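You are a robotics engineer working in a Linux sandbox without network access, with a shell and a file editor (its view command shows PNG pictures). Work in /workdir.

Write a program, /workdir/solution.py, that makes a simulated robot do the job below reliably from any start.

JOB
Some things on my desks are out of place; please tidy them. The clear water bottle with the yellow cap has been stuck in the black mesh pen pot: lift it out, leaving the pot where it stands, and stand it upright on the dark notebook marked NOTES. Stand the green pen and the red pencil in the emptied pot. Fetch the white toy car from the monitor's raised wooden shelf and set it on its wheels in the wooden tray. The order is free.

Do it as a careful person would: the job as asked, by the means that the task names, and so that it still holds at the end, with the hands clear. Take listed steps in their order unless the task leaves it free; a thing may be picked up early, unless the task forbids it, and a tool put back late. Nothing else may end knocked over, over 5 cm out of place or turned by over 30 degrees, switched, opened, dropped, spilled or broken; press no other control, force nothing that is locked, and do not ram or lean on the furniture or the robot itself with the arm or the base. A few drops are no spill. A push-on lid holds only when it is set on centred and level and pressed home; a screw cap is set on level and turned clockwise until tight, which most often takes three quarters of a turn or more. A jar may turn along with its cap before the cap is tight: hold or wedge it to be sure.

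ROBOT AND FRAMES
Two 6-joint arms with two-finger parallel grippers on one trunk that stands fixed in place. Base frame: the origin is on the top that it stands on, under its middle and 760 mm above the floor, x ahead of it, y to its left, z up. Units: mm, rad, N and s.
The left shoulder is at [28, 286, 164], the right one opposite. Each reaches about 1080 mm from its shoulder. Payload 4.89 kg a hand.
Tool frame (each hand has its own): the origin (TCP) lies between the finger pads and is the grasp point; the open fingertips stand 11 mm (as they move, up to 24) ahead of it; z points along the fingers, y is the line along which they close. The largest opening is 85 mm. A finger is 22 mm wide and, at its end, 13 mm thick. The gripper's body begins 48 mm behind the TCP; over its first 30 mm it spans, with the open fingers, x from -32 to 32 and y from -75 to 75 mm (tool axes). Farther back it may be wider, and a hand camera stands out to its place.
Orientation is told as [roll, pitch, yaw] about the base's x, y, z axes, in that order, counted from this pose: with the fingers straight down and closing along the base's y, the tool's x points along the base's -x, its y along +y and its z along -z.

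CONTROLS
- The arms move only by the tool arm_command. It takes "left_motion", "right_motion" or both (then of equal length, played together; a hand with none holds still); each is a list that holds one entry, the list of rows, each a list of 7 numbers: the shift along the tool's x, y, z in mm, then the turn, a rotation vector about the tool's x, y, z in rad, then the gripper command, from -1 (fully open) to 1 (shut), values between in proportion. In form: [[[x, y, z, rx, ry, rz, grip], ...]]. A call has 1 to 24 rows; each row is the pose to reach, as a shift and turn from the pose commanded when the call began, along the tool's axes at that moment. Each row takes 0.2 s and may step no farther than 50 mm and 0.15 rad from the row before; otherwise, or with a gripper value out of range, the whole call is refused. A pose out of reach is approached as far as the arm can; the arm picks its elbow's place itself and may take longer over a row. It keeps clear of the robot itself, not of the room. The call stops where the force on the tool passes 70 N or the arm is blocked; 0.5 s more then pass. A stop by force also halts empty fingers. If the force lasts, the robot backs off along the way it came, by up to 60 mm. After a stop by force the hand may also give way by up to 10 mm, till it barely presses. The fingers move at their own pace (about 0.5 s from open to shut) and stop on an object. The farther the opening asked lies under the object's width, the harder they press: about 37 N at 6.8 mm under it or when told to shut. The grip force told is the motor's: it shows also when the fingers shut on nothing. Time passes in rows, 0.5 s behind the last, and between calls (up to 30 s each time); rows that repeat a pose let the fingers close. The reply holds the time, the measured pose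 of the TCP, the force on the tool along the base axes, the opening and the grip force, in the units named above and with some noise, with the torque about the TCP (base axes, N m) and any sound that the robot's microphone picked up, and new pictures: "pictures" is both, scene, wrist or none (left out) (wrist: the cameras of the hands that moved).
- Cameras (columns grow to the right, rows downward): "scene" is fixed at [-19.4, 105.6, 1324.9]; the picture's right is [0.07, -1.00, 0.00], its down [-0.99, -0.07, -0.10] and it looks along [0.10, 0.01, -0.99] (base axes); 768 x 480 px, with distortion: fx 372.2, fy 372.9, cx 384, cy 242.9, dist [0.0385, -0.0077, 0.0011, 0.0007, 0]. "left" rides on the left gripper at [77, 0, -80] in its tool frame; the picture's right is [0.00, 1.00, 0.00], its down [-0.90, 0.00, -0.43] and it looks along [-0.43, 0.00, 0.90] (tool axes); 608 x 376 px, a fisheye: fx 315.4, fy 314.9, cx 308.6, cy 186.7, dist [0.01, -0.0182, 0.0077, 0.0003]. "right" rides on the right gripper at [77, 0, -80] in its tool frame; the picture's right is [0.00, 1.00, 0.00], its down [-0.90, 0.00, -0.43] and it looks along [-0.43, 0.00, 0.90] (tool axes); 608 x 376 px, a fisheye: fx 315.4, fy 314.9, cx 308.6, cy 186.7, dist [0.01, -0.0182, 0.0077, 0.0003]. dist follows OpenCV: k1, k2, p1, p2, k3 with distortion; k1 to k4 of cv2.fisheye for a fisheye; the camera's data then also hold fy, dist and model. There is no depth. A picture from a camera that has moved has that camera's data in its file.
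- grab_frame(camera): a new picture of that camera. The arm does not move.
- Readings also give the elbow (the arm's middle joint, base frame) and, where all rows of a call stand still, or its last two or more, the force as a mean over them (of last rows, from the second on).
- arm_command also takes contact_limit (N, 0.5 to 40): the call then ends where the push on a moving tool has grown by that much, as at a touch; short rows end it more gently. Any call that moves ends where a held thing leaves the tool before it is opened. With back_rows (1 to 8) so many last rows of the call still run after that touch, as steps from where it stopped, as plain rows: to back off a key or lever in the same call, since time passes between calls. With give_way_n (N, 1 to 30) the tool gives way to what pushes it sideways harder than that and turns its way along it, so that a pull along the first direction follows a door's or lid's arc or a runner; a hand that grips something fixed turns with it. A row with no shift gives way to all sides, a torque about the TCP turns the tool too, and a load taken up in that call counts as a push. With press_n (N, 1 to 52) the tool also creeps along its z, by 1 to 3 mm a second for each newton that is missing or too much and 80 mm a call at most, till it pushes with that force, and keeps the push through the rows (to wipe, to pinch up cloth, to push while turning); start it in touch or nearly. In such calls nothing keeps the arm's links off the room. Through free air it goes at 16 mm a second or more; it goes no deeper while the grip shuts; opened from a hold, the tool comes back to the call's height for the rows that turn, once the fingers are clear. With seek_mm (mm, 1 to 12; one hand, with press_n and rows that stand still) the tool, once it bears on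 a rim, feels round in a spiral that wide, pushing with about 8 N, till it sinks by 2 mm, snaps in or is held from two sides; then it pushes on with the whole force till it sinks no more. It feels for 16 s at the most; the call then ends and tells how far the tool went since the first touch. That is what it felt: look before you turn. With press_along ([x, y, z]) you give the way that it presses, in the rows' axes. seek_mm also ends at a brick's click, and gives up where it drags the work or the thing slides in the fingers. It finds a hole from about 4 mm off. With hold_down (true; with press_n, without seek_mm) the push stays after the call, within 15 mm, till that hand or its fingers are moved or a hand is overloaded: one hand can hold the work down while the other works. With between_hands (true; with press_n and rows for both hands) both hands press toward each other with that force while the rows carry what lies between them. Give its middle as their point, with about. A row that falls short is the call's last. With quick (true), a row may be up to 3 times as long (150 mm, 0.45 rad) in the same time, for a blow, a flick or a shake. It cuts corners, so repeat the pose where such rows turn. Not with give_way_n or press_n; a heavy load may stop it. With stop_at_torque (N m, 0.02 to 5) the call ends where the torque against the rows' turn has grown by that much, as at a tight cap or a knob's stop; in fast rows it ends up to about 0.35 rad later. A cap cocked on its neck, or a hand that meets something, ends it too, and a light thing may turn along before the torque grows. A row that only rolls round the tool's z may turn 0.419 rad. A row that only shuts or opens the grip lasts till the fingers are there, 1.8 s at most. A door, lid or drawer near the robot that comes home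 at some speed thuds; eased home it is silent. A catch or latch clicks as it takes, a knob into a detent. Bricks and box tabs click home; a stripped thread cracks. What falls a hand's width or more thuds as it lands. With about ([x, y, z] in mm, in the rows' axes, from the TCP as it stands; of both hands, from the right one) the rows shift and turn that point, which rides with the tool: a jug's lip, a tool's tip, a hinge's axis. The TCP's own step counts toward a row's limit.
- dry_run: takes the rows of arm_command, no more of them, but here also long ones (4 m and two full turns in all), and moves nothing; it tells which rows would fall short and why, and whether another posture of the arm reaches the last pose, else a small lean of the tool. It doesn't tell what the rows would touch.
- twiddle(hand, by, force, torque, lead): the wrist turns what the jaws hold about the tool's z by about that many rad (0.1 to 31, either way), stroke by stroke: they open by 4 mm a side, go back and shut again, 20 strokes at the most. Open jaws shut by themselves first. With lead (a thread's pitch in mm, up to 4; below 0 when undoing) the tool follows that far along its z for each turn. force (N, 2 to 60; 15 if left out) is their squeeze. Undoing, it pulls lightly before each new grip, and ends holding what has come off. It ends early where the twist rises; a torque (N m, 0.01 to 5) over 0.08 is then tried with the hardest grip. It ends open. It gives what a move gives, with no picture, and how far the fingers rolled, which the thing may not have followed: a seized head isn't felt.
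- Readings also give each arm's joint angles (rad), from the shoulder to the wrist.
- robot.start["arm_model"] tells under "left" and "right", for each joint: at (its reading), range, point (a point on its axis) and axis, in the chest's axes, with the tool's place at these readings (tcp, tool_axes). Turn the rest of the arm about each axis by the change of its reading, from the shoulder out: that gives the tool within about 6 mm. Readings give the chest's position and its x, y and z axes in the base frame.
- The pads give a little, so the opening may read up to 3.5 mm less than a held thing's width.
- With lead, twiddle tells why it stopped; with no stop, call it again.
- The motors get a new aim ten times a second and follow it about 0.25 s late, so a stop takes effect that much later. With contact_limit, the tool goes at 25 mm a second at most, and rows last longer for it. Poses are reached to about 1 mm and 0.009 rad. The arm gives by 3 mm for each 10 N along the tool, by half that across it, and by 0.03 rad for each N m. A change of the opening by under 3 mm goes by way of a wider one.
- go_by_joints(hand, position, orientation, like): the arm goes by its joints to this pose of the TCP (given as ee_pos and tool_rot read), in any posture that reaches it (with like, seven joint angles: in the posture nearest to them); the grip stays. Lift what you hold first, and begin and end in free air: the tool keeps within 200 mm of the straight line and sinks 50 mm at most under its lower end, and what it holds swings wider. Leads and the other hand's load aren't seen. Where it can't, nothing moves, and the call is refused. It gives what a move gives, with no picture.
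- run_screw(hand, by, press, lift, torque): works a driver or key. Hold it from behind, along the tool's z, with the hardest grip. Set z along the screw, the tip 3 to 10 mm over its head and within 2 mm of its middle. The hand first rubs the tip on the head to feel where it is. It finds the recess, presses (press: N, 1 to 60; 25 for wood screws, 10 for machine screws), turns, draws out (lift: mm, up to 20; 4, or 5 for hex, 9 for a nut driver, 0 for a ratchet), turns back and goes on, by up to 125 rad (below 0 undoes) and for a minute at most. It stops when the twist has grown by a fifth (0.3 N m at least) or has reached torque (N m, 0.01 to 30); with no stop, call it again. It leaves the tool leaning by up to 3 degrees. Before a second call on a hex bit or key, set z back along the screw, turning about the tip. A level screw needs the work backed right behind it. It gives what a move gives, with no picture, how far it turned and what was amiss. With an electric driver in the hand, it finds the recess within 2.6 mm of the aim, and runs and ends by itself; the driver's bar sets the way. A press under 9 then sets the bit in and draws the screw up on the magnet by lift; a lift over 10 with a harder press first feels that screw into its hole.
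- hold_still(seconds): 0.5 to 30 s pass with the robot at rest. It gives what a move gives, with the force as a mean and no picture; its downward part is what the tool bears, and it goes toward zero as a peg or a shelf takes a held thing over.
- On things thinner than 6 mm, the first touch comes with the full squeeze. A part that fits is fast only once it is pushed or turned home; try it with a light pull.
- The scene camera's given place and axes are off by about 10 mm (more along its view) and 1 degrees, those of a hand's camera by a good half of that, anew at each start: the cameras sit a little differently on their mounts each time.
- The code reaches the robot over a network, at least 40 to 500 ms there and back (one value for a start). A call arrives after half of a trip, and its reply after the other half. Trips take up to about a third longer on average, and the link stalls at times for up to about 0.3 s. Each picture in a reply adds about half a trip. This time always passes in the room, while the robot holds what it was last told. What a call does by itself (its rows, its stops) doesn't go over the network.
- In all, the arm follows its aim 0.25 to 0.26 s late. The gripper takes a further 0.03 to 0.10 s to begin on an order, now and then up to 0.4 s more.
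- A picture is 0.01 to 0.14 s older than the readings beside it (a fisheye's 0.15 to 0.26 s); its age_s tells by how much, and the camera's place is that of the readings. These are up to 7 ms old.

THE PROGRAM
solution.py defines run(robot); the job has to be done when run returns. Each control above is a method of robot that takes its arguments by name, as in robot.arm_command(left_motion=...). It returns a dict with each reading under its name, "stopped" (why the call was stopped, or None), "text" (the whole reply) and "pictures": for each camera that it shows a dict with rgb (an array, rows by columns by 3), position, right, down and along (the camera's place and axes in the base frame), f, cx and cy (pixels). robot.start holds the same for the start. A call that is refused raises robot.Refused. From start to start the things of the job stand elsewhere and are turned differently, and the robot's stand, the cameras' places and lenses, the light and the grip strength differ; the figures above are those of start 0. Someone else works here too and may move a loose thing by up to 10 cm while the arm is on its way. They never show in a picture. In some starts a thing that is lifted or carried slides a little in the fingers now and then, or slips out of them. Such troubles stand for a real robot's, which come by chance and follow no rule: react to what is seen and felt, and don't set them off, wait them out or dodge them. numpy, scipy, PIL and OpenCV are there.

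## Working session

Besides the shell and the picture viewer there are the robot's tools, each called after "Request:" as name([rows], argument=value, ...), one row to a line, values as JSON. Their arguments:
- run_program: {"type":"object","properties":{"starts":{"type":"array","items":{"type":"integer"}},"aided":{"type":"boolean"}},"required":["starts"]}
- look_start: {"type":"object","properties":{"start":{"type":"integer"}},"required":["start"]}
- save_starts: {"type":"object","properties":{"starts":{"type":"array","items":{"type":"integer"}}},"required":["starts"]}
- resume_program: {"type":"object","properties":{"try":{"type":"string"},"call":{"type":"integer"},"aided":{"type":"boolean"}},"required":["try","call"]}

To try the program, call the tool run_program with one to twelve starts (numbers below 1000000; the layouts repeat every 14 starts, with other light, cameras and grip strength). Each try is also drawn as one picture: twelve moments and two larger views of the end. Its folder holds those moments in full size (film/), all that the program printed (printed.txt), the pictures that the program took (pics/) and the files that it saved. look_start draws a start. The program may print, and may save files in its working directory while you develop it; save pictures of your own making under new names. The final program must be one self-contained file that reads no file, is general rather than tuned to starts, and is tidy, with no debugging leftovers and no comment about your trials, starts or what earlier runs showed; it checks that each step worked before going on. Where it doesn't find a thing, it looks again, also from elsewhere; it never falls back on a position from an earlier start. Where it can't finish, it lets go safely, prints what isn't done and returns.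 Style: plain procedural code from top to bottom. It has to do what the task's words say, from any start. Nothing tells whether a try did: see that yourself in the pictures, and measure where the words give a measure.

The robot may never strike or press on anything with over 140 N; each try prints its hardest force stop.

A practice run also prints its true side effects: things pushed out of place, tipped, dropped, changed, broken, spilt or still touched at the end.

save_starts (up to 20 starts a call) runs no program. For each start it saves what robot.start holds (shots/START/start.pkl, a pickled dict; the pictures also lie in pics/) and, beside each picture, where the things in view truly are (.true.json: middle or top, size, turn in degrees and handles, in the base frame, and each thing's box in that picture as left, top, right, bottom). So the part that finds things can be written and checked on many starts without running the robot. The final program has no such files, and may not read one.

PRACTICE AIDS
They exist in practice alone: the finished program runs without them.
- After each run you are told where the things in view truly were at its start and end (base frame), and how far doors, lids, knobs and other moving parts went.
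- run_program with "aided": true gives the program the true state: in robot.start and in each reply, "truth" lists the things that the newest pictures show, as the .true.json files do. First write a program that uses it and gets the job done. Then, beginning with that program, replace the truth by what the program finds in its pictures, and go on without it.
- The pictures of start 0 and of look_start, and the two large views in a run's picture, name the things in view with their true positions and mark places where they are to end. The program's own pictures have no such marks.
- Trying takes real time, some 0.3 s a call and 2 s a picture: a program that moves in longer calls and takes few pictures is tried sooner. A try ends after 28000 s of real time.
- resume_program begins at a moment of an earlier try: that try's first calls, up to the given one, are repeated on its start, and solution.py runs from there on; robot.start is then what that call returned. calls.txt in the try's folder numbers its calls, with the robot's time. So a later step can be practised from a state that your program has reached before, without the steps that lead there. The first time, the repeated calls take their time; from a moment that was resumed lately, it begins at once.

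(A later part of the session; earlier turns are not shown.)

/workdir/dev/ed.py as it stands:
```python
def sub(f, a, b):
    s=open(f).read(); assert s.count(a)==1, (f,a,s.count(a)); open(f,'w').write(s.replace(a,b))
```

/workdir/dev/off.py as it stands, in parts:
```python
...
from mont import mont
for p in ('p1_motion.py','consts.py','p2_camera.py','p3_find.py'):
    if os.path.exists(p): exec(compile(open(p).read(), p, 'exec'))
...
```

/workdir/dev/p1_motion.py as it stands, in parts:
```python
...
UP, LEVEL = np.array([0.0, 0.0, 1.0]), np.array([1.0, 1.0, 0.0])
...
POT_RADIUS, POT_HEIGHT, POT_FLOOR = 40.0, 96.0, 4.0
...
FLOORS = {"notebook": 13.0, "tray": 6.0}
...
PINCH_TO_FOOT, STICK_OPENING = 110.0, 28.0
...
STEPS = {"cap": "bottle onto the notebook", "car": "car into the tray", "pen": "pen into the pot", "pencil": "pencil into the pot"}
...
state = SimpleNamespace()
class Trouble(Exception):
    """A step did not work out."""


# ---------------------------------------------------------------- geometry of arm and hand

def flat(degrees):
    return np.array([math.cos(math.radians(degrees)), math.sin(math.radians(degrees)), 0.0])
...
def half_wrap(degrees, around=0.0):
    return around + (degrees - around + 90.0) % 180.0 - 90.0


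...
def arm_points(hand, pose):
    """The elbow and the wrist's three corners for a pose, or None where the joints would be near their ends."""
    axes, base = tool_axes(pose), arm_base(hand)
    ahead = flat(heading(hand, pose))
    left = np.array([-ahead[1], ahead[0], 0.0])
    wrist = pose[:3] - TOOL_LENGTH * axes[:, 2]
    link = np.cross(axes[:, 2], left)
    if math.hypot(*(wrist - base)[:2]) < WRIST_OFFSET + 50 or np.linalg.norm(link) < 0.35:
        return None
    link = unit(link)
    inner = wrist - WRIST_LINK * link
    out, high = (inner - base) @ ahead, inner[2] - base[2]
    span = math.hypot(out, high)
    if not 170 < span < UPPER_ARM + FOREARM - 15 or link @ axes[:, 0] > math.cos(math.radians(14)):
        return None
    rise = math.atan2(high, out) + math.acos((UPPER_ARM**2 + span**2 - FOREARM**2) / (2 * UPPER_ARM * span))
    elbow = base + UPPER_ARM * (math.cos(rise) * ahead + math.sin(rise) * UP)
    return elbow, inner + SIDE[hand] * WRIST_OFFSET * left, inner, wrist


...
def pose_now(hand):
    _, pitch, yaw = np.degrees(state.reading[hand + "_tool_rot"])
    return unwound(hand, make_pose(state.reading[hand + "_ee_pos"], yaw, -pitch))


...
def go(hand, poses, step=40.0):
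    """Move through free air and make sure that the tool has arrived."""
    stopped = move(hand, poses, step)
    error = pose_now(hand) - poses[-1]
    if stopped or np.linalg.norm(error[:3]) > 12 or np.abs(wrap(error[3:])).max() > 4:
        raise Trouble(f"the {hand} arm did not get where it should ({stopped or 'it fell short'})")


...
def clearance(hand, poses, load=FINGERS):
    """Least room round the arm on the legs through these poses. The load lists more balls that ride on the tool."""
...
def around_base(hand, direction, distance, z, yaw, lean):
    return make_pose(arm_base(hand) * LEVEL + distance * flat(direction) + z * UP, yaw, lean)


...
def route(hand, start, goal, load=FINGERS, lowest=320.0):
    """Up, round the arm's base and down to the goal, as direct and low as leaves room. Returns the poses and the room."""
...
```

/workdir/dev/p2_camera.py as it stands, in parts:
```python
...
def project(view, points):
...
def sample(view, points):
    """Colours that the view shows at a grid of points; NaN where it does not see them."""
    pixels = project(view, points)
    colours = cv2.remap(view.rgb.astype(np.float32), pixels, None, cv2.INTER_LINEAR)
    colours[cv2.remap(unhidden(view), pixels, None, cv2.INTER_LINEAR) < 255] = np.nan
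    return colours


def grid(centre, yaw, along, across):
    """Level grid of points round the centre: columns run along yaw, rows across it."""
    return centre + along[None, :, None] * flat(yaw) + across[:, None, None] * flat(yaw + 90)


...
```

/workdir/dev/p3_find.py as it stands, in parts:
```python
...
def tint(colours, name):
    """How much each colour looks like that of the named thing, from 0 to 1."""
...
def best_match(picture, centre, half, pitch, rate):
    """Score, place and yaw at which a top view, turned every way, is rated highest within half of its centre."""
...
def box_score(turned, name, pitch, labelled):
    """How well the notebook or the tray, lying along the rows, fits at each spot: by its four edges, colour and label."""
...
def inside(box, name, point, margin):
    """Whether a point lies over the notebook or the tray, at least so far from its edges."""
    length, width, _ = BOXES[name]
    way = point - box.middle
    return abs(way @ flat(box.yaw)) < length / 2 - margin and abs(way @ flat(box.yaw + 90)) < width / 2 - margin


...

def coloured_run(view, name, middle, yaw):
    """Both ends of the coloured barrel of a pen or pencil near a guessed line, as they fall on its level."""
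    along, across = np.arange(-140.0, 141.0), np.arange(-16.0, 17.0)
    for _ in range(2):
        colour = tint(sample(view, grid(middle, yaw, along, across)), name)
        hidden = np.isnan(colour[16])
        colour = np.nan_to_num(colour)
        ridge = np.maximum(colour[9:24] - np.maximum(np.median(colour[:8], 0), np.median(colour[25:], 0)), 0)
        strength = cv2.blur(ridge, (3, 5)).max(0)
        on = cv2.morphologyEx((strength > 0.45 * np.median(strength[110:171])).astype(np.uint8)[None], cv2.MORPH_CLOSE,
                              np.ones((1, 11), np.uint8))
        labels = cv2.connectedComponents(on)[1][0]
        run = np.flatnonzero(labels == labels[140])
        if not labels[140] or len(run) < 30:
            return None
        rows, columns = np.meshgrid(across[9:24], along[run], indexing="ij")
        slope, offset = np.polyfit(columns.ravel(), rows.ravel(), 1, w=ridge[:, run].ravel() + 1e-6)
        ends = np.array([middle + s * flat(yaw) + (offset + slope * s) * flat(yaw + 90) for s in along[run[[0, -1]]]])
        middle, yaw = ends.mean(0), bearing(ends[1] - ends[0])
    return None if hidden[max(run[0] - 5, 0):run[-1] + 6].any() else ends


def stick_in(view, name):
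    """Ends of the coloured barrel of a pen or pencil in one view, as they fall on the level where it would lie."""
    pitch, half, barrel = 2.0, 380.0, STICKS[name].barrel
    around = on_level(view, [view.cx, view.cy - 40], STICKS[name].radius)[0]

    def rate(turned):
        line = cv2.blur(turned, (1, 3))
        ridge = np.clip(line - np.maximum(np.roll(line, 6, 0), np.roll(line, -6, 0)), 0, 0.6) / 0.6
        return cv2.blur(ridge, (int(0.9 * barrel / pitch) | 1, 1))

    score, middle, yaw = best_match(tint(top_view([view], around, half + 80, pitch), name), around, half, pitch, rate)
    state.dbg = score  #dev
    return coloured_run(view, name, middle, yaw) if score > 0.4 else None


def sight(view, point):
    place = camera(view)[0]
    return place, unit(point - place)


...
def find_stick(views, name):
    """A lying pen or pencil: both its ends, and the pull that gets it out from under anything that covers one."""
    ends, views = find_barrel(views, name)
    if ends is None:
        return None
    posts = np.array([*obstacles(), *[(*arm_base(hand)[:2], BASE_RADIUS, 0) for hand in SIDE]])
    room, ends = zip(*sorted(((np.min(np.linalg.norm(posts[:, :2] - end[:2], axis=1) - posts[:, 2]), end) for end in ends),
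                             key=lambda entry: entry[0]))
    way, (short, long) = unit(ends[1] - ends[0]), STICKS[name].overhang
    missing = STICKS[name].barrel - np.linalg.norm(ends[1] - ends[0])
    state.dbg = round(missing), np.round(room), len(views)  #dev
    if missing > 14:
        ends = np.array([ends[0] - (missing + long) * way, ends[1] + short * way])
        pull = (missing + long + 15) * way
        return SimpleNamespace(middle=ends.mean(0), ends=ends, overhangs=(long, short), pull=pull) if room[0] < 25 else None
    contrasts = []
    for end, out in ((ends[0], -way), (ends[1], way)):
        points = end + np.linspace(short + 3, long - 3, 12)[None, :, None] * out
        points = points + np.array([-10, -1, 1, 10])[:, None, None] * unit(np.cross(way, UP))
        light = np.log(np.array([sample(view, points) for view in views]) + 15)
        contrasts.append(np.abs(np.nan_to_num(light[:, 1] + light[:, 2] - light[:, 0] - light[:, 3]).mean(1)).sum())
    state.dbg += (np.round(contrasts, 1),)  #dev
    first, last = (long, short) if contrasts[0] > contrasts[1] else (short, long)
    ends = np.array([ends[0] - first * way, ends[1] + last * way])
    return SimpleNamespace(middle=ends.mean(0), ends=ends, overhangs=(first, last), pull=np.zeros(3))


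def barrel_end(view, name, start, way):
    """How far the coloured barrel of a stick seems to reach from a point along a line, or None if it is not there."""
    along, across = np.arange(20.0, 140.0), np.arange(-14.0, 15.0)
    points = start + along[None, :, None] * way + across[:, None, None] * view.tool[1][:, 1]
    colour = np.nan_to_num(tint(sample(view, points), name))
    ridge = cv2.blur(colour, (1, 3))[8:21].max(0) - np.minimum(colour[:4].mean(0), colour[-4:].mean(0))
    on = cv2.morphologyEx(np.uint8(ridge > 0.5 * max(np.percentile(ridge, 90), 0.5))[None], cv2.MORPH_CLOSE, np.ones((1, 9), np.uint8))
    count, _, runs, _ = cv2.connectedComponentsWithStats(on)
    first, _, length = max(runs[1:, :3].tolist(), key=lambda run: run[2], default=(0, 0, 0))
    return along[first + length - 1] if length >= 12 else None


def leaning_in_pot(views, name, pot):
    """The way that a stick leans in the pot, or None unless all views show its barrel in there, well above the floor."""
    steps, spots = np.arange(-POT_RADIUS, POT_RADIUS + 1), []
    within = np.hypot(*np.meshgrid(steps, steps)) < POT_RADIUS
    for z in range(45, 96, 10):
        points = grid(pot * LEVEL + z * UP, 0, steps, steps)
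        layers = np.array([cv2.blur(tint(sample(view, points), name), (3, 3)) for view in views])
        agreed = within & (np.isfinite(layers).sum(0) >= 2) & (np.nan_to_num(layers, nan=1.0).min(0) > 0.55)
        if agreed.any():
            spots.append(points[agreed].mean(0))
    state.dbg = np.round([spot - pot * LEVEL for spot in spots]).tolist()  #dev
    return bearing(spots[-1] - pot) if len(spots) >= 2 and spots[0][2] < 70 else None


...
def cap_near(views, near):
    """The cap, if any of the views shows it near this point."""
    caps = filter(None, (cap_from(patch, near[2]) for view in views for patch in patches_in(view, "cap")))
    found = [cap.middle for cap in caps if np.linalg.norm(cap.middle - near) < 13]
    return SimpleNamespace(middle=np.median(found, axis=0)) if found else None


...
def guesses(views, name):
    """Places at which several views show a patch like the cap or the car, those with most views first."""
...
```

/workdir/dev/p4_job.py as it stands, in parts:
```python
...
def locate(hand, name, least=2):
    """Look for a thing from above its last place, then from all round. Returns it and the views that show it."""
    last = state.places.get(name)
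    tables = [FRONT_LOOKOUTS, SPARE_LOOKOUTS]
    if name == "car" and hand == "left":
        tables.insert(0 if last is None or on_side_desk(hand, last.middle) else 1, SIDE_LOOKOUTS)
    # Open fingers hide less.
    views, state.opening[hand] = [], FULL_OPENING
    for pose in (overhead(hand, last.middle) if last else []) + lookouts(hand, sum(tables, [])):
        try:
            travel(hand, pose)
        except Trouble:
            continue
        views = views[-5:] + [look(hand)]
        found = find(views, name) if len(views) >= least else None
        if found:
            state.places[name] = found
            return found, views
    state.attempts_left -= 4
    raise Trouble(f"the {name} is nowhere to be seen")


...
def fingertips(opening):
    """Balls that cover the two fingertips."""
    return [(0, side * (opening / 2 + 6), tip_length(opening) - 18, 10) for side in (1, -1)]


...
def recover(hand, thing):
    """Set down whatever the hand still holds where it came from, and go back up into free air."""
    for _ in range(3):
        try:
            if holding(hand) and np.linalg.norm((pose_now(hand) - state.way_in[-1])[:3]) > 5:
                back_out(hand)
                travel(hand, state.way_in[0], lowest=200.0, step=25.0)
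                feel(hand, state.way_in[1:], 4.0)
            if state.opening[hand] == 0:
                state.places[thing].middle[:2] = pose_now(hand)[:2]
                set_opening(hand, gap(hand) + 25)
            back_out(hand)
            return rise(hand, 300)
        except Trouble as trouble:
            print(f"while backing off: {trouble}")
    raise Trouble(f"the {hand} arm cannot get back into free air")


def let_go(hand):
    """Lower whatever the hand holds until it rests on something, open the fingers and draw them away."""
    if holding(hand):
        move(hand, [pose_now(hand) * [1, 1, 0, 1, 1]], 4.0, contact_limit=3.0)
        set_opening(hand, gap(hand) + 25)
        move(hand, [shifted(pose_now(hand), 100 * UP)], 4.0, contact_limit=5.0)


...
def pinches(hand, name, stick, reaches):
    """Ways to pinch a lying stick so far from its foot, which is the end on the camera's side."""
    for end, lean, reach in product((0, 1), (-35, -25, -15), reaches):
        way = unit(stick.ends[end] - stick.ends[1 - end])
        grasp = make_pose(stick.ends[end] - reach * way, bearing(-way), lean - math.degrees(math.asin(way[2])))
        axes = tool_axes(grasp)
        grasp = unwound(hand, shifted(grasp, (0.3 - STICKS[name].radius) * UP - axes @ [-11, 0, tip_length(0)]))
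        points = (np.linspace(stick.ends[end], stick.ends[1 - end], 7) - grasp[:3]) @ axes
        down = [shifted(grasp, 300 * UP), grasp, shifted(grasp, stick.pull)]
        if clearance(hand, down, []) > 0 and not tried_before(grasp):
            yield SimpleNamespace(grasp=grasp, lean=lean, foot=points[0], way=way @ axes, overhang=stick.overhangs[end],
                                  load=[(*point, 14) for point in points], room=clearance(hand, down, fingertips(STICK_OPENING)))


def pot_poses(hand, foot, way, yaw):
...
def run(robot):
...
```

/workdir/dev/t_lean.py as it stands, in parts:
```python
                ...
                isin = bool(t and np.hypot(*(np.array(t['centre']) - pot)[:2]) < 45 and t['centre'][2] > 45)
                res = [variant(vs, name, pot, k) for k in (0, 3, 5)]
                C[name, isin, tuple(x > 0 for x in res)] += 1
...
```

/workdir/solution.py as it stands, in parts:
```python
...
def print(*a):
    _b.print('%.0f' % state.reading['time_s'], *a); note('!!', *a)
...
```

```bash
cd /workdir/dev; cat > e.py <<'EOF'
from ed import sub
sub('p3_find.py', '''    """The way that a stick leans in the pot, or None unless all views show its barrel in there, well above the floor."""
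    steps, spots = np.arange(-POT_RADIUS, POT_RADIUS + 1), []
    within = np.hypot(*np.meshgrid(steps, steps)) < POT_RADIUS
    for z in range(45, 96, 10):
        points = grid(pot * LEVEL + z * UP, 0, steps, steps)
        layers = np.array([cv2.blur(tint(sample(view, points), name), (3, 3)) for view in views])
        agreed = within & (np.isfinite(layers).sum(0) >= 2) & (np.nan_to_num(layers, nan=1.0).min(0) > 0.55)
''', '''    """The way that a stick leans in the pot, or None unless the views agree on its barrel in there, above the floor."""
    steps, spots = np.arange(-POT_RADIUS, POT_RADIUS + 1), []
    within = np.hypot(*np.meshgrid(steps, steps)) < POT_RADIUS
    other = "pencil" if name == "pen" else "pen"
    for z in range(45, 96, 10):
        points = grid(pot * LEVEL + z * UP, 0, steps, steps)
        layers = [sample(view, points) for view in views]
        shown = np.array([cv2.blur(tint(layer, name), (3, 3)) > 0.55 for layer in layers])
        hidden = [cv2.dilate(np.nan_to_num(tint(layer, other), nan=1.0), np.ones((5, 5))) > 0.55 for layer in layers]
        agreed = within & (shown.sum(0) >= 2) & (shown | hidden).all(0)
''')
EOF
python3 e.py; sed -i 's/res = \[variant(vs, name, pot, k) for k in (0, 3, 5)\]/res = [4*(leaning_in_pot(vs, name, pot) is not None)]*2/' t_lean.py; python3 t_lean.py; awk 'length>120' p1_motion.py p2_camera.py p3_find.py p4_job.py | wc -l; sed -n 248,266p p3_find.py; python3 -c "import black" ; python3 -c "import pycodestyle"; python3 --version
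```

```text
('pen', False, (False, False)) 3
('pen', True, (True, True)) 123
('pencil', False, (False, False)) 36
('pencil', True, (True, True)) 90
26
    return patches


def cap_from(patch, z):
    """The bottle's cap, if the patch has its size and shape when it lies on this level."""
    place, direction = patch.sight
    distance = (z - place[2]) / direction[2]
    radii = np.linalg.norm(rays(patch.view, patch.hull) - direction, axis=1) * distance
    if z > 22 and radii.min() > 13 and 15 < radii.max() < 19.5:
        return SimpleNamespace(middle=place + distance * direction)
    return None


def cap_near(views, near):
    """The cap, if any of the views shows it near this point."""
    caps = filter(None, (cap_from(patch, near[2]) for view in views for patch in patches_in(view, "cap")))
    found = [cap.middle for cap in caps if np.linalg.norm(cap.middle - near) < 13]
    return SimpleNamespace(middle=np.median(found, axis=0)) if found else None

Python 3.13.15Traceback (most recent call last):
  File "<string>", line 1, in <module>
    import black
ModuleNotFoundError: No module named 'black'
Traceback (most recent call last):
  File "<string>", line 1, in <module>
    import pycodestyle
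ModuleNotFoundError: No module named 'pycodestyle'
```

```bash
cd /workdir/dev; cp p*.py bak/; awk 'length>120 {print FILENAME": "FNR": "$0}' p1_motion.py p2_camera.py p3_find.py p4_job.py; grep -n "#dev" p*.py
```

```text
p1_motion.py: 45: # A window or wheel on the car's left half, two white spots beside it and the way it faces: ahead, left and up of its middle.
p1_motion.py: 64: STEPS = {"cap": "bottle onto the notebook", "car": "car into the tray", "pen": "pen into the pot", "pencil": "pencil into the pot"}
p1_motion.py: 279:     """Up, round the arm's base and down to the goal, as direct and low as leaves room. Returns the poses and the room."""
p2_camera.py: 39:     for half, ys, zs in ((12, (inner, inner + 14), (tip - 42, tip)), (15, (inner - 2, inner + 30), (tip - 60, tip - 32)),
p2_camera.py: 123:         cloud_bins, bins = (tuple(np.clip(project(view, some)[:, ::-1] // 4 + 4, 0, (109, 169)).astype(int).T) for some in (cloud, points))
p3_find.py: 17:     """Square picture of the level through the centre, merged from the views; what lies on that level comes out sharp."""
p3_find.py: 37:     """How well the notebook or the tray, lying along the rows, fits at each spot: by its four edges, colour and label."""
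p3_find.py: 67:         score, middle, yaw = best_match(np.dstack(layers), centre, half, pitch, lambda turned: box_score(turned, name, pitch, labelled))
p3_find.py: 83:     return max((z for name, z in FLOORS.items() if name in state.places and inside(state.places[name], name, point, 0)), default=0.0)
p3_find.py: 98:         whole = np.array([cv2.filter2D(seen, -1, np.abs(kernel), borderType=cv2.BORDER_CONSTANT) > 1.99 for kernel in kernels])
p3_find.py: 158:         lines = [[sight(view, end) for end in (ends if (ends[1] - ends[0]) @ way > 0 else ends[::-1])] for view, ends in group]
p3_find.py: 164:         covered = len(group) == 3 and misses.max() < 2.5 and np.abs(ends[:, 2] - lying).max() < 12 and length < stick.barrel - 12
p3_find.py: 167:                 ends = np.mean([[place + way * (lying - place[2]) / way[2] for place, way in line] for line in lines], 0)
p3_find.py: 178:     room, ends = zip(*sorted(((np.min(np.linalg.norm(posts[:, :2] - end[:2], axis=1) - posts[:, 2]), end) for end in ends),
p3_find.py: 186:         return SimpleNamespace(middle=ends.mean(0), ends=ends, overhangs=(long, short), pull=pull) if room[0] < 25 else None
p3_find.py: 205:     on = cv2.morphologyEx(np.uint8(ridge > 0.5 * max(np.percentile(ridge, 90), 0.5))[None], cv2.MORPH_CLOSE, np.ones((1, 9), np.uint8))
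p3_find.py: 269:     """The middle of the cap in one close view. Where two searches have led to the same place, that outweighs this view."""
p3_find.py: 299:         groups = [({id(patch.view): patch for other, *pair in spots if np.linalg.norm(other - point) < 20 for patch in pair}, point)
p3_find.py: 345:         return next(guesses(views, name), None) or (cap_near(views, state.places[name].middle) if name in state.places else None)
p4_job.py: 105:     return any(np.linalg.norm((grasp - pose)[:2]) < 8 and abs(half_wrap(grasp[3] - pose[3])) < 30 for pose in state.blocked)
p4_job.py: 109:     """A pose low over the open desk at the first of some (extra yaw, lean) pairs, with room for the hand at all of them."""
p4_job.py: 117:             effort = 0.05 * abs(poses[0][3] - pose_now(hand)[3]) + 0.03 * np.linalg.norm((poses[0] - pose_now(hand))[:2])
p4_job.py: 243:                                   load=[(*point, 14) for point in points], room=clearance(hand, down, fingertips(STICK_OPENING)))
p4_job.py: 369:     return "pot" in state.places and np.linalg.norm((state.places["cap"].middle - state.places["pot"].middle)[:2]) > POT_RADIUS
p4_job.py: 491:         return min(route(hand, pose_now(hand), above, load, 110.0)[1], 25) + min(room, 10) - 0.03 * abs(goal[3] - pose_now(hand)[3])
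p4_job.py: 512:         go(hand, [around_base(hand, way, distance, z, way, lean) for way, distance, z in steps if way <= direction], 25.0)
p2_camera.py:93:    state.cal = near.sum(), np.median(np.linalg.norm(misfit(mount), axis=1)[near])  #dev
p3_find.py:68:        state.dbg = [score, half]  #dev
p3_find.py:102:    state.dbg = score  #dev
p3_find.py:140:    state.dbg = score  #dev
p3_find.py:182:    state.dbg = round(missing), np.round(room), len(views)  #dev
p3_find.py:193:    state.dbg += (np.round(contrasts, 1),)  #dev
p3_find.py:224:    state.dbg = np.round([spot - pot * LEVEL for spot in spots]).tolist()  #dev
p3_find.py:324:    state.dbg = scores.max(0).reshape(6, 6).max(1).round(2)  #dev
```

```bash
cd /workdir/dev; cat > e.py <<'EOF'
from ed import sub
f='p1_motion.py'
sub(f, "# A window or wheel on the car's left half, two white spots beside it and the way it faces: ahead, left and up of its middle.",
 "# Each entry: a window or wheel on the car's left half, two white spots beside it and the way that it faces,\n# all counted ahead, left and up from the car's middle.")
sub(f, '''STEPS = {"cap": "bottle onto the notebook", "car": "car into the tray", "pen": "pen into the pot", "pencil": "pencil into the pot"}''',
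'''STEPS = {"cap": "bottle onto the notebook", "car": "car into the tray",
         "pen": "pen into the pot", "pencil": "pencil into the pot"}''')
sub(f, "Up, round the arm's base and down to the goal, as direct and low as leaves room. Returns the poses and the room.",
       "Up, round the arm's base and down to the goal, as direct and low as leaves room. Returns poses and room.")
sub(f, '''    """A step did not work out."""
''', '''    """A step did not work out."""


# A picture that shows nothing of use can also end in a numerical error.
TROUBLES = (Trouble, ValueError, IndexError, cv2.error)
''')
f='p2_camera.py'
sub(f, '''    for half, ys, zs in ((12, (inner, inner + 14), (tip - 42, tip)), (15, (inner - 2, inner + 30), (tip - 60, tip - 32)),
                         (18, (50, 70), (-65, -30))):
''', '''    for half, ys, zs in ((12, (inner, inner + 14), (tip - 42, tip)),
                         (15, (inner - 2, inner + 30), (tip - 60, tip - 32)),
                         (18, (50, 70), (-65, -30))):
''')
sub(f, '''        cloud_bins, bins = (tuple(np.clip(project(view, some)[:, ::-1] // 4 + 4, 0, (109, 169)).astype(int).T) for some in (cloud, points))
''', '''        cloud_bins, bins = (tuple(np.clip(project(view, some)[:, ::-1] // 4 + 4, 0, (109, 169)).astype(int).T)
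                            for some in (cloud, points))
''')
f='p3_find.py'
sub(f, "Square picture of the level through the centre, merged from the views; what lies on that level comes out sharp.",
       "Square picture of the level through the centre, merged from the views; what lies on it comes out sharp.")
sub(f, "How well the notebook or the tray, lying along the rows, fits at each spot: by its four edges, colour and label.",
       "How well the notebook or the tray, lying along the rows, fits at each spot: by its edges, colour and label.")
sub(f, '''        score, middle, yaw = best_match(np.dstack(layers), centre, half, pitch, lambda turned: box_score(turned, name, pitch, labelled))
''', '''        score, middle, yaw = best_match(np.dstack(layers), centre, half, pitch,
                                        lambda turned: box_score(turned, name, pitch, labelled))
''')
sub(f, '''    return max((z for name, z in FLOORS.items() if name in state.places and inside(state.places[name], name, point, 0)), default=0.0)
''', '''    for name, z in FLOORS.items():
        if name in state.places and inside(state.places[name], name, point, 0):
            return z
    return 0.0
''')
sub(f, '''        whole = np.array([cv2.filter2D(seen, -1, np.abs(kernel), borderType=cv2.BORDER_CONSTANT) > 1.99 for kernel in kernels])
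''', '''        whole = np.array([cv2.filter2D(seen, -1, np.abs(kernel), borderType=cv2.BORDER_CONSTANT) > 1.99
                          for kernel in kernels])
''')
sub(f, '''        lines = [[sight(view, end) for end in (ends if (ends[1] - ends[0]) @ way > 0 else ends[::-1])] for view, ends in group]
''', '''        lines = [[sight(view, end) for end in (ends if (ends[1] - ends[0]) @ way > 0 else ends[::-1])]
                 for view, ends in group]
''')
sub(f, '''        covered = len(group) == 3 and misses.max() < 2.5 and np.abs(ends[:, 2] - lying).max() < 12 and length < stick.barrel - 12
''', '''        covered = (len(group) == 3 and misses.max() < 2.5 and np.abs(ends[:, 2] - lying).max() < 12
                   and length < stick.barrel - 12)
''')
sub(f, '''                ends = np.mean([[place + way * (lying - place[2]) / way[2] for place, way in line] for line in lines], 0)
''', '''                ends = np.mean([[place + way * (lying - place[2]) / way[2] for place, way in line]
                                for line in lines], 0)
''')
sub(f, '''    room, ends = zip(*sorted(((np.min(np.linalg.norm(posts[:, :2] - end[:2], axis=1) - posts[:, 2]), end) for end in ends),
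                             key=lambda entry: entry[0]))
''', '''    room = [np.min(np.linalg.norm(posts[:, :2] - end[:2], axis=1) - posts[:, 2]) for end in ends]
    ends = ends[np.argsort(room)]
''')
sub(f, '''        ends = np.array([ends[0] - (missing + long) * way, ends[1] + short * way])
        pull = (missing + long + 15) * way
        return SimpleNamespace(middle=ends.mean(0), ends=ends, overhangs=(long, short), pull=pull) if room[0] < 25 else None
''', '''        if min(room) >= 25:
            return None
        ends = np.array([ends[0] - (missing + long) * way, ends[1] + short * way])
        pull = (missing + long + 15) * way
        return SimpleNamespace(middle=ends.mean(0), ends=ends, overhangs=(long, short), pull=pull)
''')
sub(f, '''    on = cv2.morphologyEx(np.uint8(ridge > 0.5 * max(np.percentile(ridge, 90), 0.5))[None], cv2.MORPH_CLOSE, np.ones((1, 9), np.uint8))
    count, _, runs, _ = cv2.connectedComponentsWithStats(on)
''', '''    on = np.uint8(ridge > 0.5 * max(np.percentile(ridge, 90), 0.5))[None]
    runs = cv2.connectedComponentsWithStats(cv2.morphologyEx(on, cv2.MORPH_CLOSE, np.ones((1, 9), np.uint8)))[2]
''')
sub(f, "The middle of the cap in one close view. Where two searches have led to the same place, that outweighs this view.",
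       "The middle of the cap in one close view. Two searches that lead to the same place outweigh this view.")
sub(f, '''        groups = [({id(patch.view): patch for other, *pair in spots if np.linalg.norm(other - point) < 20 for patch in pair}, point)
                  for point, _, _ in spots]
''', '''        groups = [({id(patch.view): patch for other, *pair in spots if np.linalg.norm(other - point) < 20
                    for patch in pair}, point) for point, _, _ in spots]
''')
sub(f, '''        return next(guesses(views, name), None) or (cap_near(views, state.places[name].middle) if name in state.places else None)
''', '''        last = state.places.get(name)
        return next(guesses(views, name), None) or (last and cap_near(views, last.middle))
''')
f='p4_job.py'
sub(f, '''    return any(np.linalg.norm((grasp - pose)[:2]) < 8 and abs(half_wrap(grasp[3] - pose[3])) < 30 for pose in state.blocked)
''', '''    return any(np.linalg.norm((grasp - pose)[:2]) < 8 and abs(half_wrap(grasp[3] - pose[3])) < 30
               for pose in state.blocked)
''')
sub(f, "A pose low over the open desk at the first of some (extra yaw, lean) pairs, with room for the hand at all of them.",
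       "A pose low over the open desk at the first of some (extra yaw, lean) pairs, with room for the hand at all.")
sub(f, '''            effort = 0.05 * abs(poses[0][3] - pose_now(hand)[3]) + 0.03 * np.linalg.norm((poses[0] - pose_now(hand))[:2])
            choices.append((effort - room, poses))
''', '''            change = poses[0] - pose_now(hand)
            choices.append((0.05 * abs(change[3]) + 0.03 * np.linalg.norm(change[:2]) - room, poses))
''')
sub(f, '''            yield SimpleNamespace(grasp=grasp, lean=lean, foot=points[0], way=way @ axes, overhang=stick.overhangs[end],
                                  load=[(*point, 14) for point in points], room=clearance(hand, down, fingertips(STICK_OPENING)))
''', '''            yield SimpleNamespace(grasp=grasp, lean=lean, foot=points[0], way=way @ axes,
                                  overhang=stick.overhangs[end], load=[(*point, 14) for point in points],
                                  room=clearance(hand, down, fingertips(STICK_OPENING)))
''')
sub(f, '''    return "pot" in state.places and np.linalg.norm((state.places["cap"].middle - state.places["pot"].middle)[:2]) > POT_RADIUS
''', '''    places = state.places
    return "pot" in places and np.linalg.norm((places["cap"].middle - places["pot"].middle)[:2]) > POT_RADIUS
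''')
sub(f, '''        return min(route(hand, pose_now(hand), above, load, 110.0)[1], 25) + min(room, 10) - 0.03 * abs(goal[3] - pose_now(hand)[3])
''', '''        _, room_on_way = route(hand, pose_now(hand), above, load, 110.0)
        return min(room_on_way, 25) + min(room, 10) - 0.03 * abs(goal[3] - pose_now(hand)[3])
''')
sub(f, '''        go(hand, [around_base(hand, way, distance, z, way, lean) for way, distance, z in steps if way <= direction], 25.0)
''', '''        arc = [around_base(hand, way, distance, z, way, lean) for way, distance, z in steps if way <= direction]
        go(hand, arc, 25.0)
''')
sub(f, '''    except Trouble as trouble:
        print(trouble)
        return False
''', '''    except TROUBLES as trouble:
        print(trouble)
        return False
''')
sub(f, '''    except Trouble as trouble:
        print(f"{STEPS[thing]}: {trouble}")
''', '''    except TROUBLES as trouble:
        print(f"{STEPS[thing]}: {trouble}")
''')
sub(f, '''    except Trouble as trouble:
        print(trouble)
        let_go(state.hand)
''', '''    except TROUBLES as trouble:
        print(trouble)
        with suppress(Trouble):
            let_go(state.hand)
''')
EOF
python3 e.py; awk 'length>120 {print FILENAME": "FNR": "$0}' p1_motion.py p2_camera.py p3_find.py p4_job.py
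cat > final.sh <<'EOF'
cd /workdir/dev; cat p1_motion.py p2_camera.py p3_find.py p4_job.py | grep -v '#dev' > ../solution.py; python3 -m py_compile ../solution.py
EOF
cat > lint.py <<'EOF'
import ast, re, builtins, symtable
src = open('/workdir/solution.py').read(); tree = ast.parse(src)
top = set()
for n in tree.body:
    if isinstance(n, (ast.FunctionDef, ast.ClassDef)): top.add(n.name)
    elif isinstance(n, ast.Assign): top |= {x.id for t in n.targets for x in ast.walk(t) if isinstance(x, ast.Name)}
    elif isinstance(n, (ast.Import, ast.ImportFrom)): top |= {(a.asname or a.name).split('.')[0] for a in n.names}
loads = {x.id for x in ast.walk(tree) if isinstance(x, ast.Name) and isinstance(x.ctx, ast.Load)}
print('unused top:', top - loads)
def walk(t):
    for s in t.get_symbols():
        if s.is_global() and s.get_name() not in top and not hasattr(builtins, s.get_name()): print('undefined', t.get_name(), s.get_name())
    for c in t.get_children(): walk(c)
walk(symtable.symtable(src, 'x', 'exec'))
for f in ast.walk(tree):
    if isinstance(f, ast.FunctionDef):
        st = {x.id for x in ast.walk(f) if isinstance(x, ast.Name) and isinstance(x.ctx, ast.Store)} | {a.arg for a in f.args.args}
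        ld = {x.id for x in ast.walk(f) if isinstance(x, ast.Name) and isinstance(x.ctx, ast.Load)}
        if st - ld - {'_'}: print('unused local', f.name, st - ld - {'_'})
        if st & top: print('shadows', f.name, st & top)
print(len(src.splitlines()), 'lines', len(src), 'bytes; max len', max(map(len, src.splitlines())))
print(sorted(set(re.findall(r'state\.(\w+)', src))))
EOF
sh final.sh; python3 lint.py
```

```text
unused top: set()
shadows arm_points {'rise'}
shadows coloured_run {'run'}
1388 lines 68700 bytes; max len 120
['__dict__', 'attempts_left', 'blocked', 'hand', 'leaning', 'missed_cap', 'mount', 'opening', 'places', 'posts', 'reading', 'robot', 'way_in']
```

```bash
cd /workdir/dev; cat > e.py <<'EOF'
from ed import sub
import re
f='p1_motion.py'
sub(f, "    rise = math.atan2(high, out) +", "    slope = math.atan2(high, out) +")
sub(f, "(math.cos(rise) * ahead + math.sin(rise) * UP)", "(math.cos(slope) * ahead + math.sin(slope) * UP)")
f='p3_find.py'
s=open(f).read()
a=s.index('def coloured_run'); b=s.index('def stick_in')
s=s[:a]+re.sub(r'(?<![_a-z])run\b','span',s[a:b])+s[b:]
s=s.replace('coloured_run','coloured_span').replace('runs = cv2.conn','spans = cv2.conn').replace('max(runs[1:, :3].tolist(), key=lambda run: run[2]','max(spans[1:, :3].tolist(), key=lambda span: span[2]')
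open(f,'w').write(s)
EOF
python3 e.py; sh final.sh; python3 lint.py; cd ..; ls shots | sort -n | tr '\n' ' '; python3 - <<'EOF'
import json,glob
for s in sorted(map(int,__import__('os').listdir('/workdir/shots'))):
    T={}
    for f in glob.glob(f'/workdir/shots/{s}/**/*.true.json',recursive=True):
        d=json.load(open(f)); d=d if isinstance(d,list) else d.get('things',d)
        for t in d:
            if isinstance(t,dict) and 'centre' in t: T[t['name']]=t['centre']
    print(s, s%14, [T.get(n) for n in ('pen pot','notebook','wooden tray','pen','pencil')])
EOF
```

```text
unused top: {'run'}
1388 lines 68716 bytes; max len 120
['__dict__', 'attempts_left', 'blocked', 'hand', 'leaning', 'missed_cap', 'mount', 'opening', 'places', 'posts', 'reading', 'robot', 'way_in']
0 2 3 4 5 6 7 8 9 10 11 12 13 14 15 16 17 18 19 20 21 22 23 24 25 26 27 28 29 30 31 32 33 34 35 36 37 38 39 0 0 [None, [440.0, -160.0, 7.0], [530.0, 60.0, 23.0], [108.0, 7.0, 5.0], [122.0, -89.0, 4.0]]
2 2 [[400.0, 0.0, 49.0], [550.0, -141.0, 7.0], [530.0, 60.0, 23.0], [69.0, -188.0, 5.0], [133.0, 77.0, 4.0]]
3 3 [[400.0, 0.0, 49.0], [440.0, -160.0, 7.0], [530.0, 60.0, 23.0], [162.0, -219.0, 5.0], [154.0, 33.0, 4.0]]
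4 4 [None, [390.0, -110.0, 7.0], None, [112.0, 219.0, 5.0], [120.0, -111.0, 4.0]]
5 5 [None, [390.0, -160.0, 7.0], [480.0, 60.0, 23.0], [135.0, 45.0, 5.0], [207.0, -116.0, 4.0]]
6 6 [[400.0, 0.0, 49.0], [440.0, -160.0, 7.0], [530.0, 60.0, 23.0], [220.0, -5.0, 5.0], [78.0, -143.0, 4.0]]
7 7 [None, [440.0, -160.0, 7.0], None, [101.0, 114.0, 5.0], [192.0, -90.0, 4.0]]
8 8 [[350.0, 0.0, 49.0], [390.0, -160.0, 7.0], None, [61.0, 133.0, 5.0], [219.0, -89.0, 4.0]]
9 9 [[400.0, 0.0, 49.0], [440.0, -160.0, 7.0], [530.0, 60.0, 23.0], [98.0, 39.0, 5.0], [292.0, -161.0, 4.0]]
10 10 [[400.0, 0.0, 49.0], [440.0, -160.0, 7.0], [530.0, 60.0, 23.0], [109.0, -22.0, 5.0], [249.0, -132.0, 4.0]]
11 11 [None, [440.0, -160.0, 7.0], [530.0, 60.0, 23.0], [260.0, -50.0, 5.0], [152.0, -84.0, 4.0]]
12 12 [[350.0, 50.0, 49.0], [390.0, -110.0, 7.0], [480.0, 110.0, 23.0], [245.0, -20.0, 5.0], [125.0, -9.0, 4.0]]
13 13 [None, [416.0, -140.0, 7.0], [530.0, 60.0, 23.0], [79.0, -139.0, 5.0], [165.0, 97.0, 4.0]]
14 0 [None, [440.0, -160.0, 7.0], [530.0, 60.0, 23.0], [108.0, 7.0, 5.0], [122.0, -89.0, 4.0]]
15 1 [None, [440.0, -160.0, 7.0], [530.0, 60.0, 23.0], [115.0, 47.0, 5.0], [132.0, -109.0, 4.0]]
16 2 [None, [550.0, -141.0, 7.0], [530.0, 60.0, 23.0], [69.0, -188.0, 5.0], [133.0, 77.0, 4.0]]
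17 3 [[400.0, 0.0, 49.0], [440.0, -160.0, 7.0], [530.0, 60.0, 23.0], [162.0, -219.0, 5.0], [154.0, 33.0, 4.0]]
18 4 [None, [390.0, -110.0, 7.0], None, [112.0, 219.0, 5.0], [120.0, -111.0, 4.0]]
19 5 [None, [390.0, -160.0, 7.0], [480.0, 60.0, 23.0], [135.0, 45.0, 5.0], [207.0, -116.0, 4.0]]
20 6 [None, [440.0, -160.0, 7.0], None, [220.0, -5.0, 5.0], [78.0, -143.0, 4.0]]
21 7 [None, [440.0, -160.0, 7.0], [530.0, 60.0, 23.0], [101.0, 114.0, 5.0], [192.0, -90.0, 4.0]]
22 8 [None, [390.0, -160.0, 7.0], [480.0, 60.0, 23.0], [61.0, 133.0, 5.0], [219.0, -89.0, 4.0]]
23 9 [[400.0, 0.0, 49.0], [440.0, -160.0, 7.0], [530.0, 60.0, 23.0], [98.0, 39.0, 5.0], [292.0, -161.0, 4.0]]
24 10 [None, [440.0, -160.0, 7.0], None, [109.0, -22.0, 5.0], [249.0, -132.0, 4.0]]
25 11 [None, [440.0, -160.0, 7.0], [530.0, 60.0, 23.0], [260.0, -50.0, 5.0], [152.0, -84.0, 4.0]]
26 12 [None, [390.0, -110.0, 7.0], None, [245.0, -20.0, 5.0], [125.0, -9.0, 4.0]]
27 13 [[400.0, 0.0, 49.0], [416.0, -140.0, 7.0], [530.0, 60.0, 23.0], [79.0, -139.0, 5.0], [165.0, 97.0, 4.0]]
28 0 [None, [440.0, -160.0, 7.0], [530.0, 60.0, 23.0], [108.0, 7.0, 5.0], [122.0, -89.0, 4.0]]
29 1 [None, [440.0, -160.0, 7.0], [530.0, 60.0, 23.0], [115.0, 47.0, 5.0], [132.0, -109.0, 4.0]]
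30 2 [None, [550.0, -141.0, 7.0], None, [69.0, -188.0, 5.0], [133.0, 77.0, 4.0]]
31 3 [None, [440.0, -160.0, 7.0], [530.0, 60.0, 23.0], [162.0, -219.0, 5.0], [154.0, 33.0, 4.0]]
32 4 [None, [390.0, -110.0, 7.0], [480.0, 110.0, 23.0], [112.0, 219.0, 5.0], [120.0, -111.0, 4.0]]
33 5 [None, [390.0, -160.0, 7.0], [480.0, 60.0, 23.0], [135.0, 45.0, 5.0], [207.0, -116.0, 4.0]]
34 6 [None, [440.0, -160.0, 7.0], [530.0, 60.0, 23.0], [220.0, -5.0, 5.0], [78.0, -143.0, 4.0]]
35 7 [None, [440.0, -160.0, 7.0], [530.0, 60.0, 23.0], [101.0, 114.0, 5.0], [192.0, -90.0, 4.0]]
36 8 [None, [390.0, -160.0, 7.0], None, [61.0, 133.0, 5.0], [219.0, -89.0, 4.0]]
37 9 [[400.0, 0.0, 49.0], [440.0, -160.0, 7.0], [530.0, 60.0, 23.0], [98.0, 39.0, 5.0], [292.0, -161.0, 4.0]]
38 10 [None, [440.0, -160.0, 7.0], None, [109.0, -22.0, 5.0], [249.0, -132.0, 4.0]]
39 11 [None, [440.0, -160.0, 7.0], [530.0, 60.0, 23.0], [260.0, -50.0, 5.0], [152.0, -84.0, 4.0]]
```

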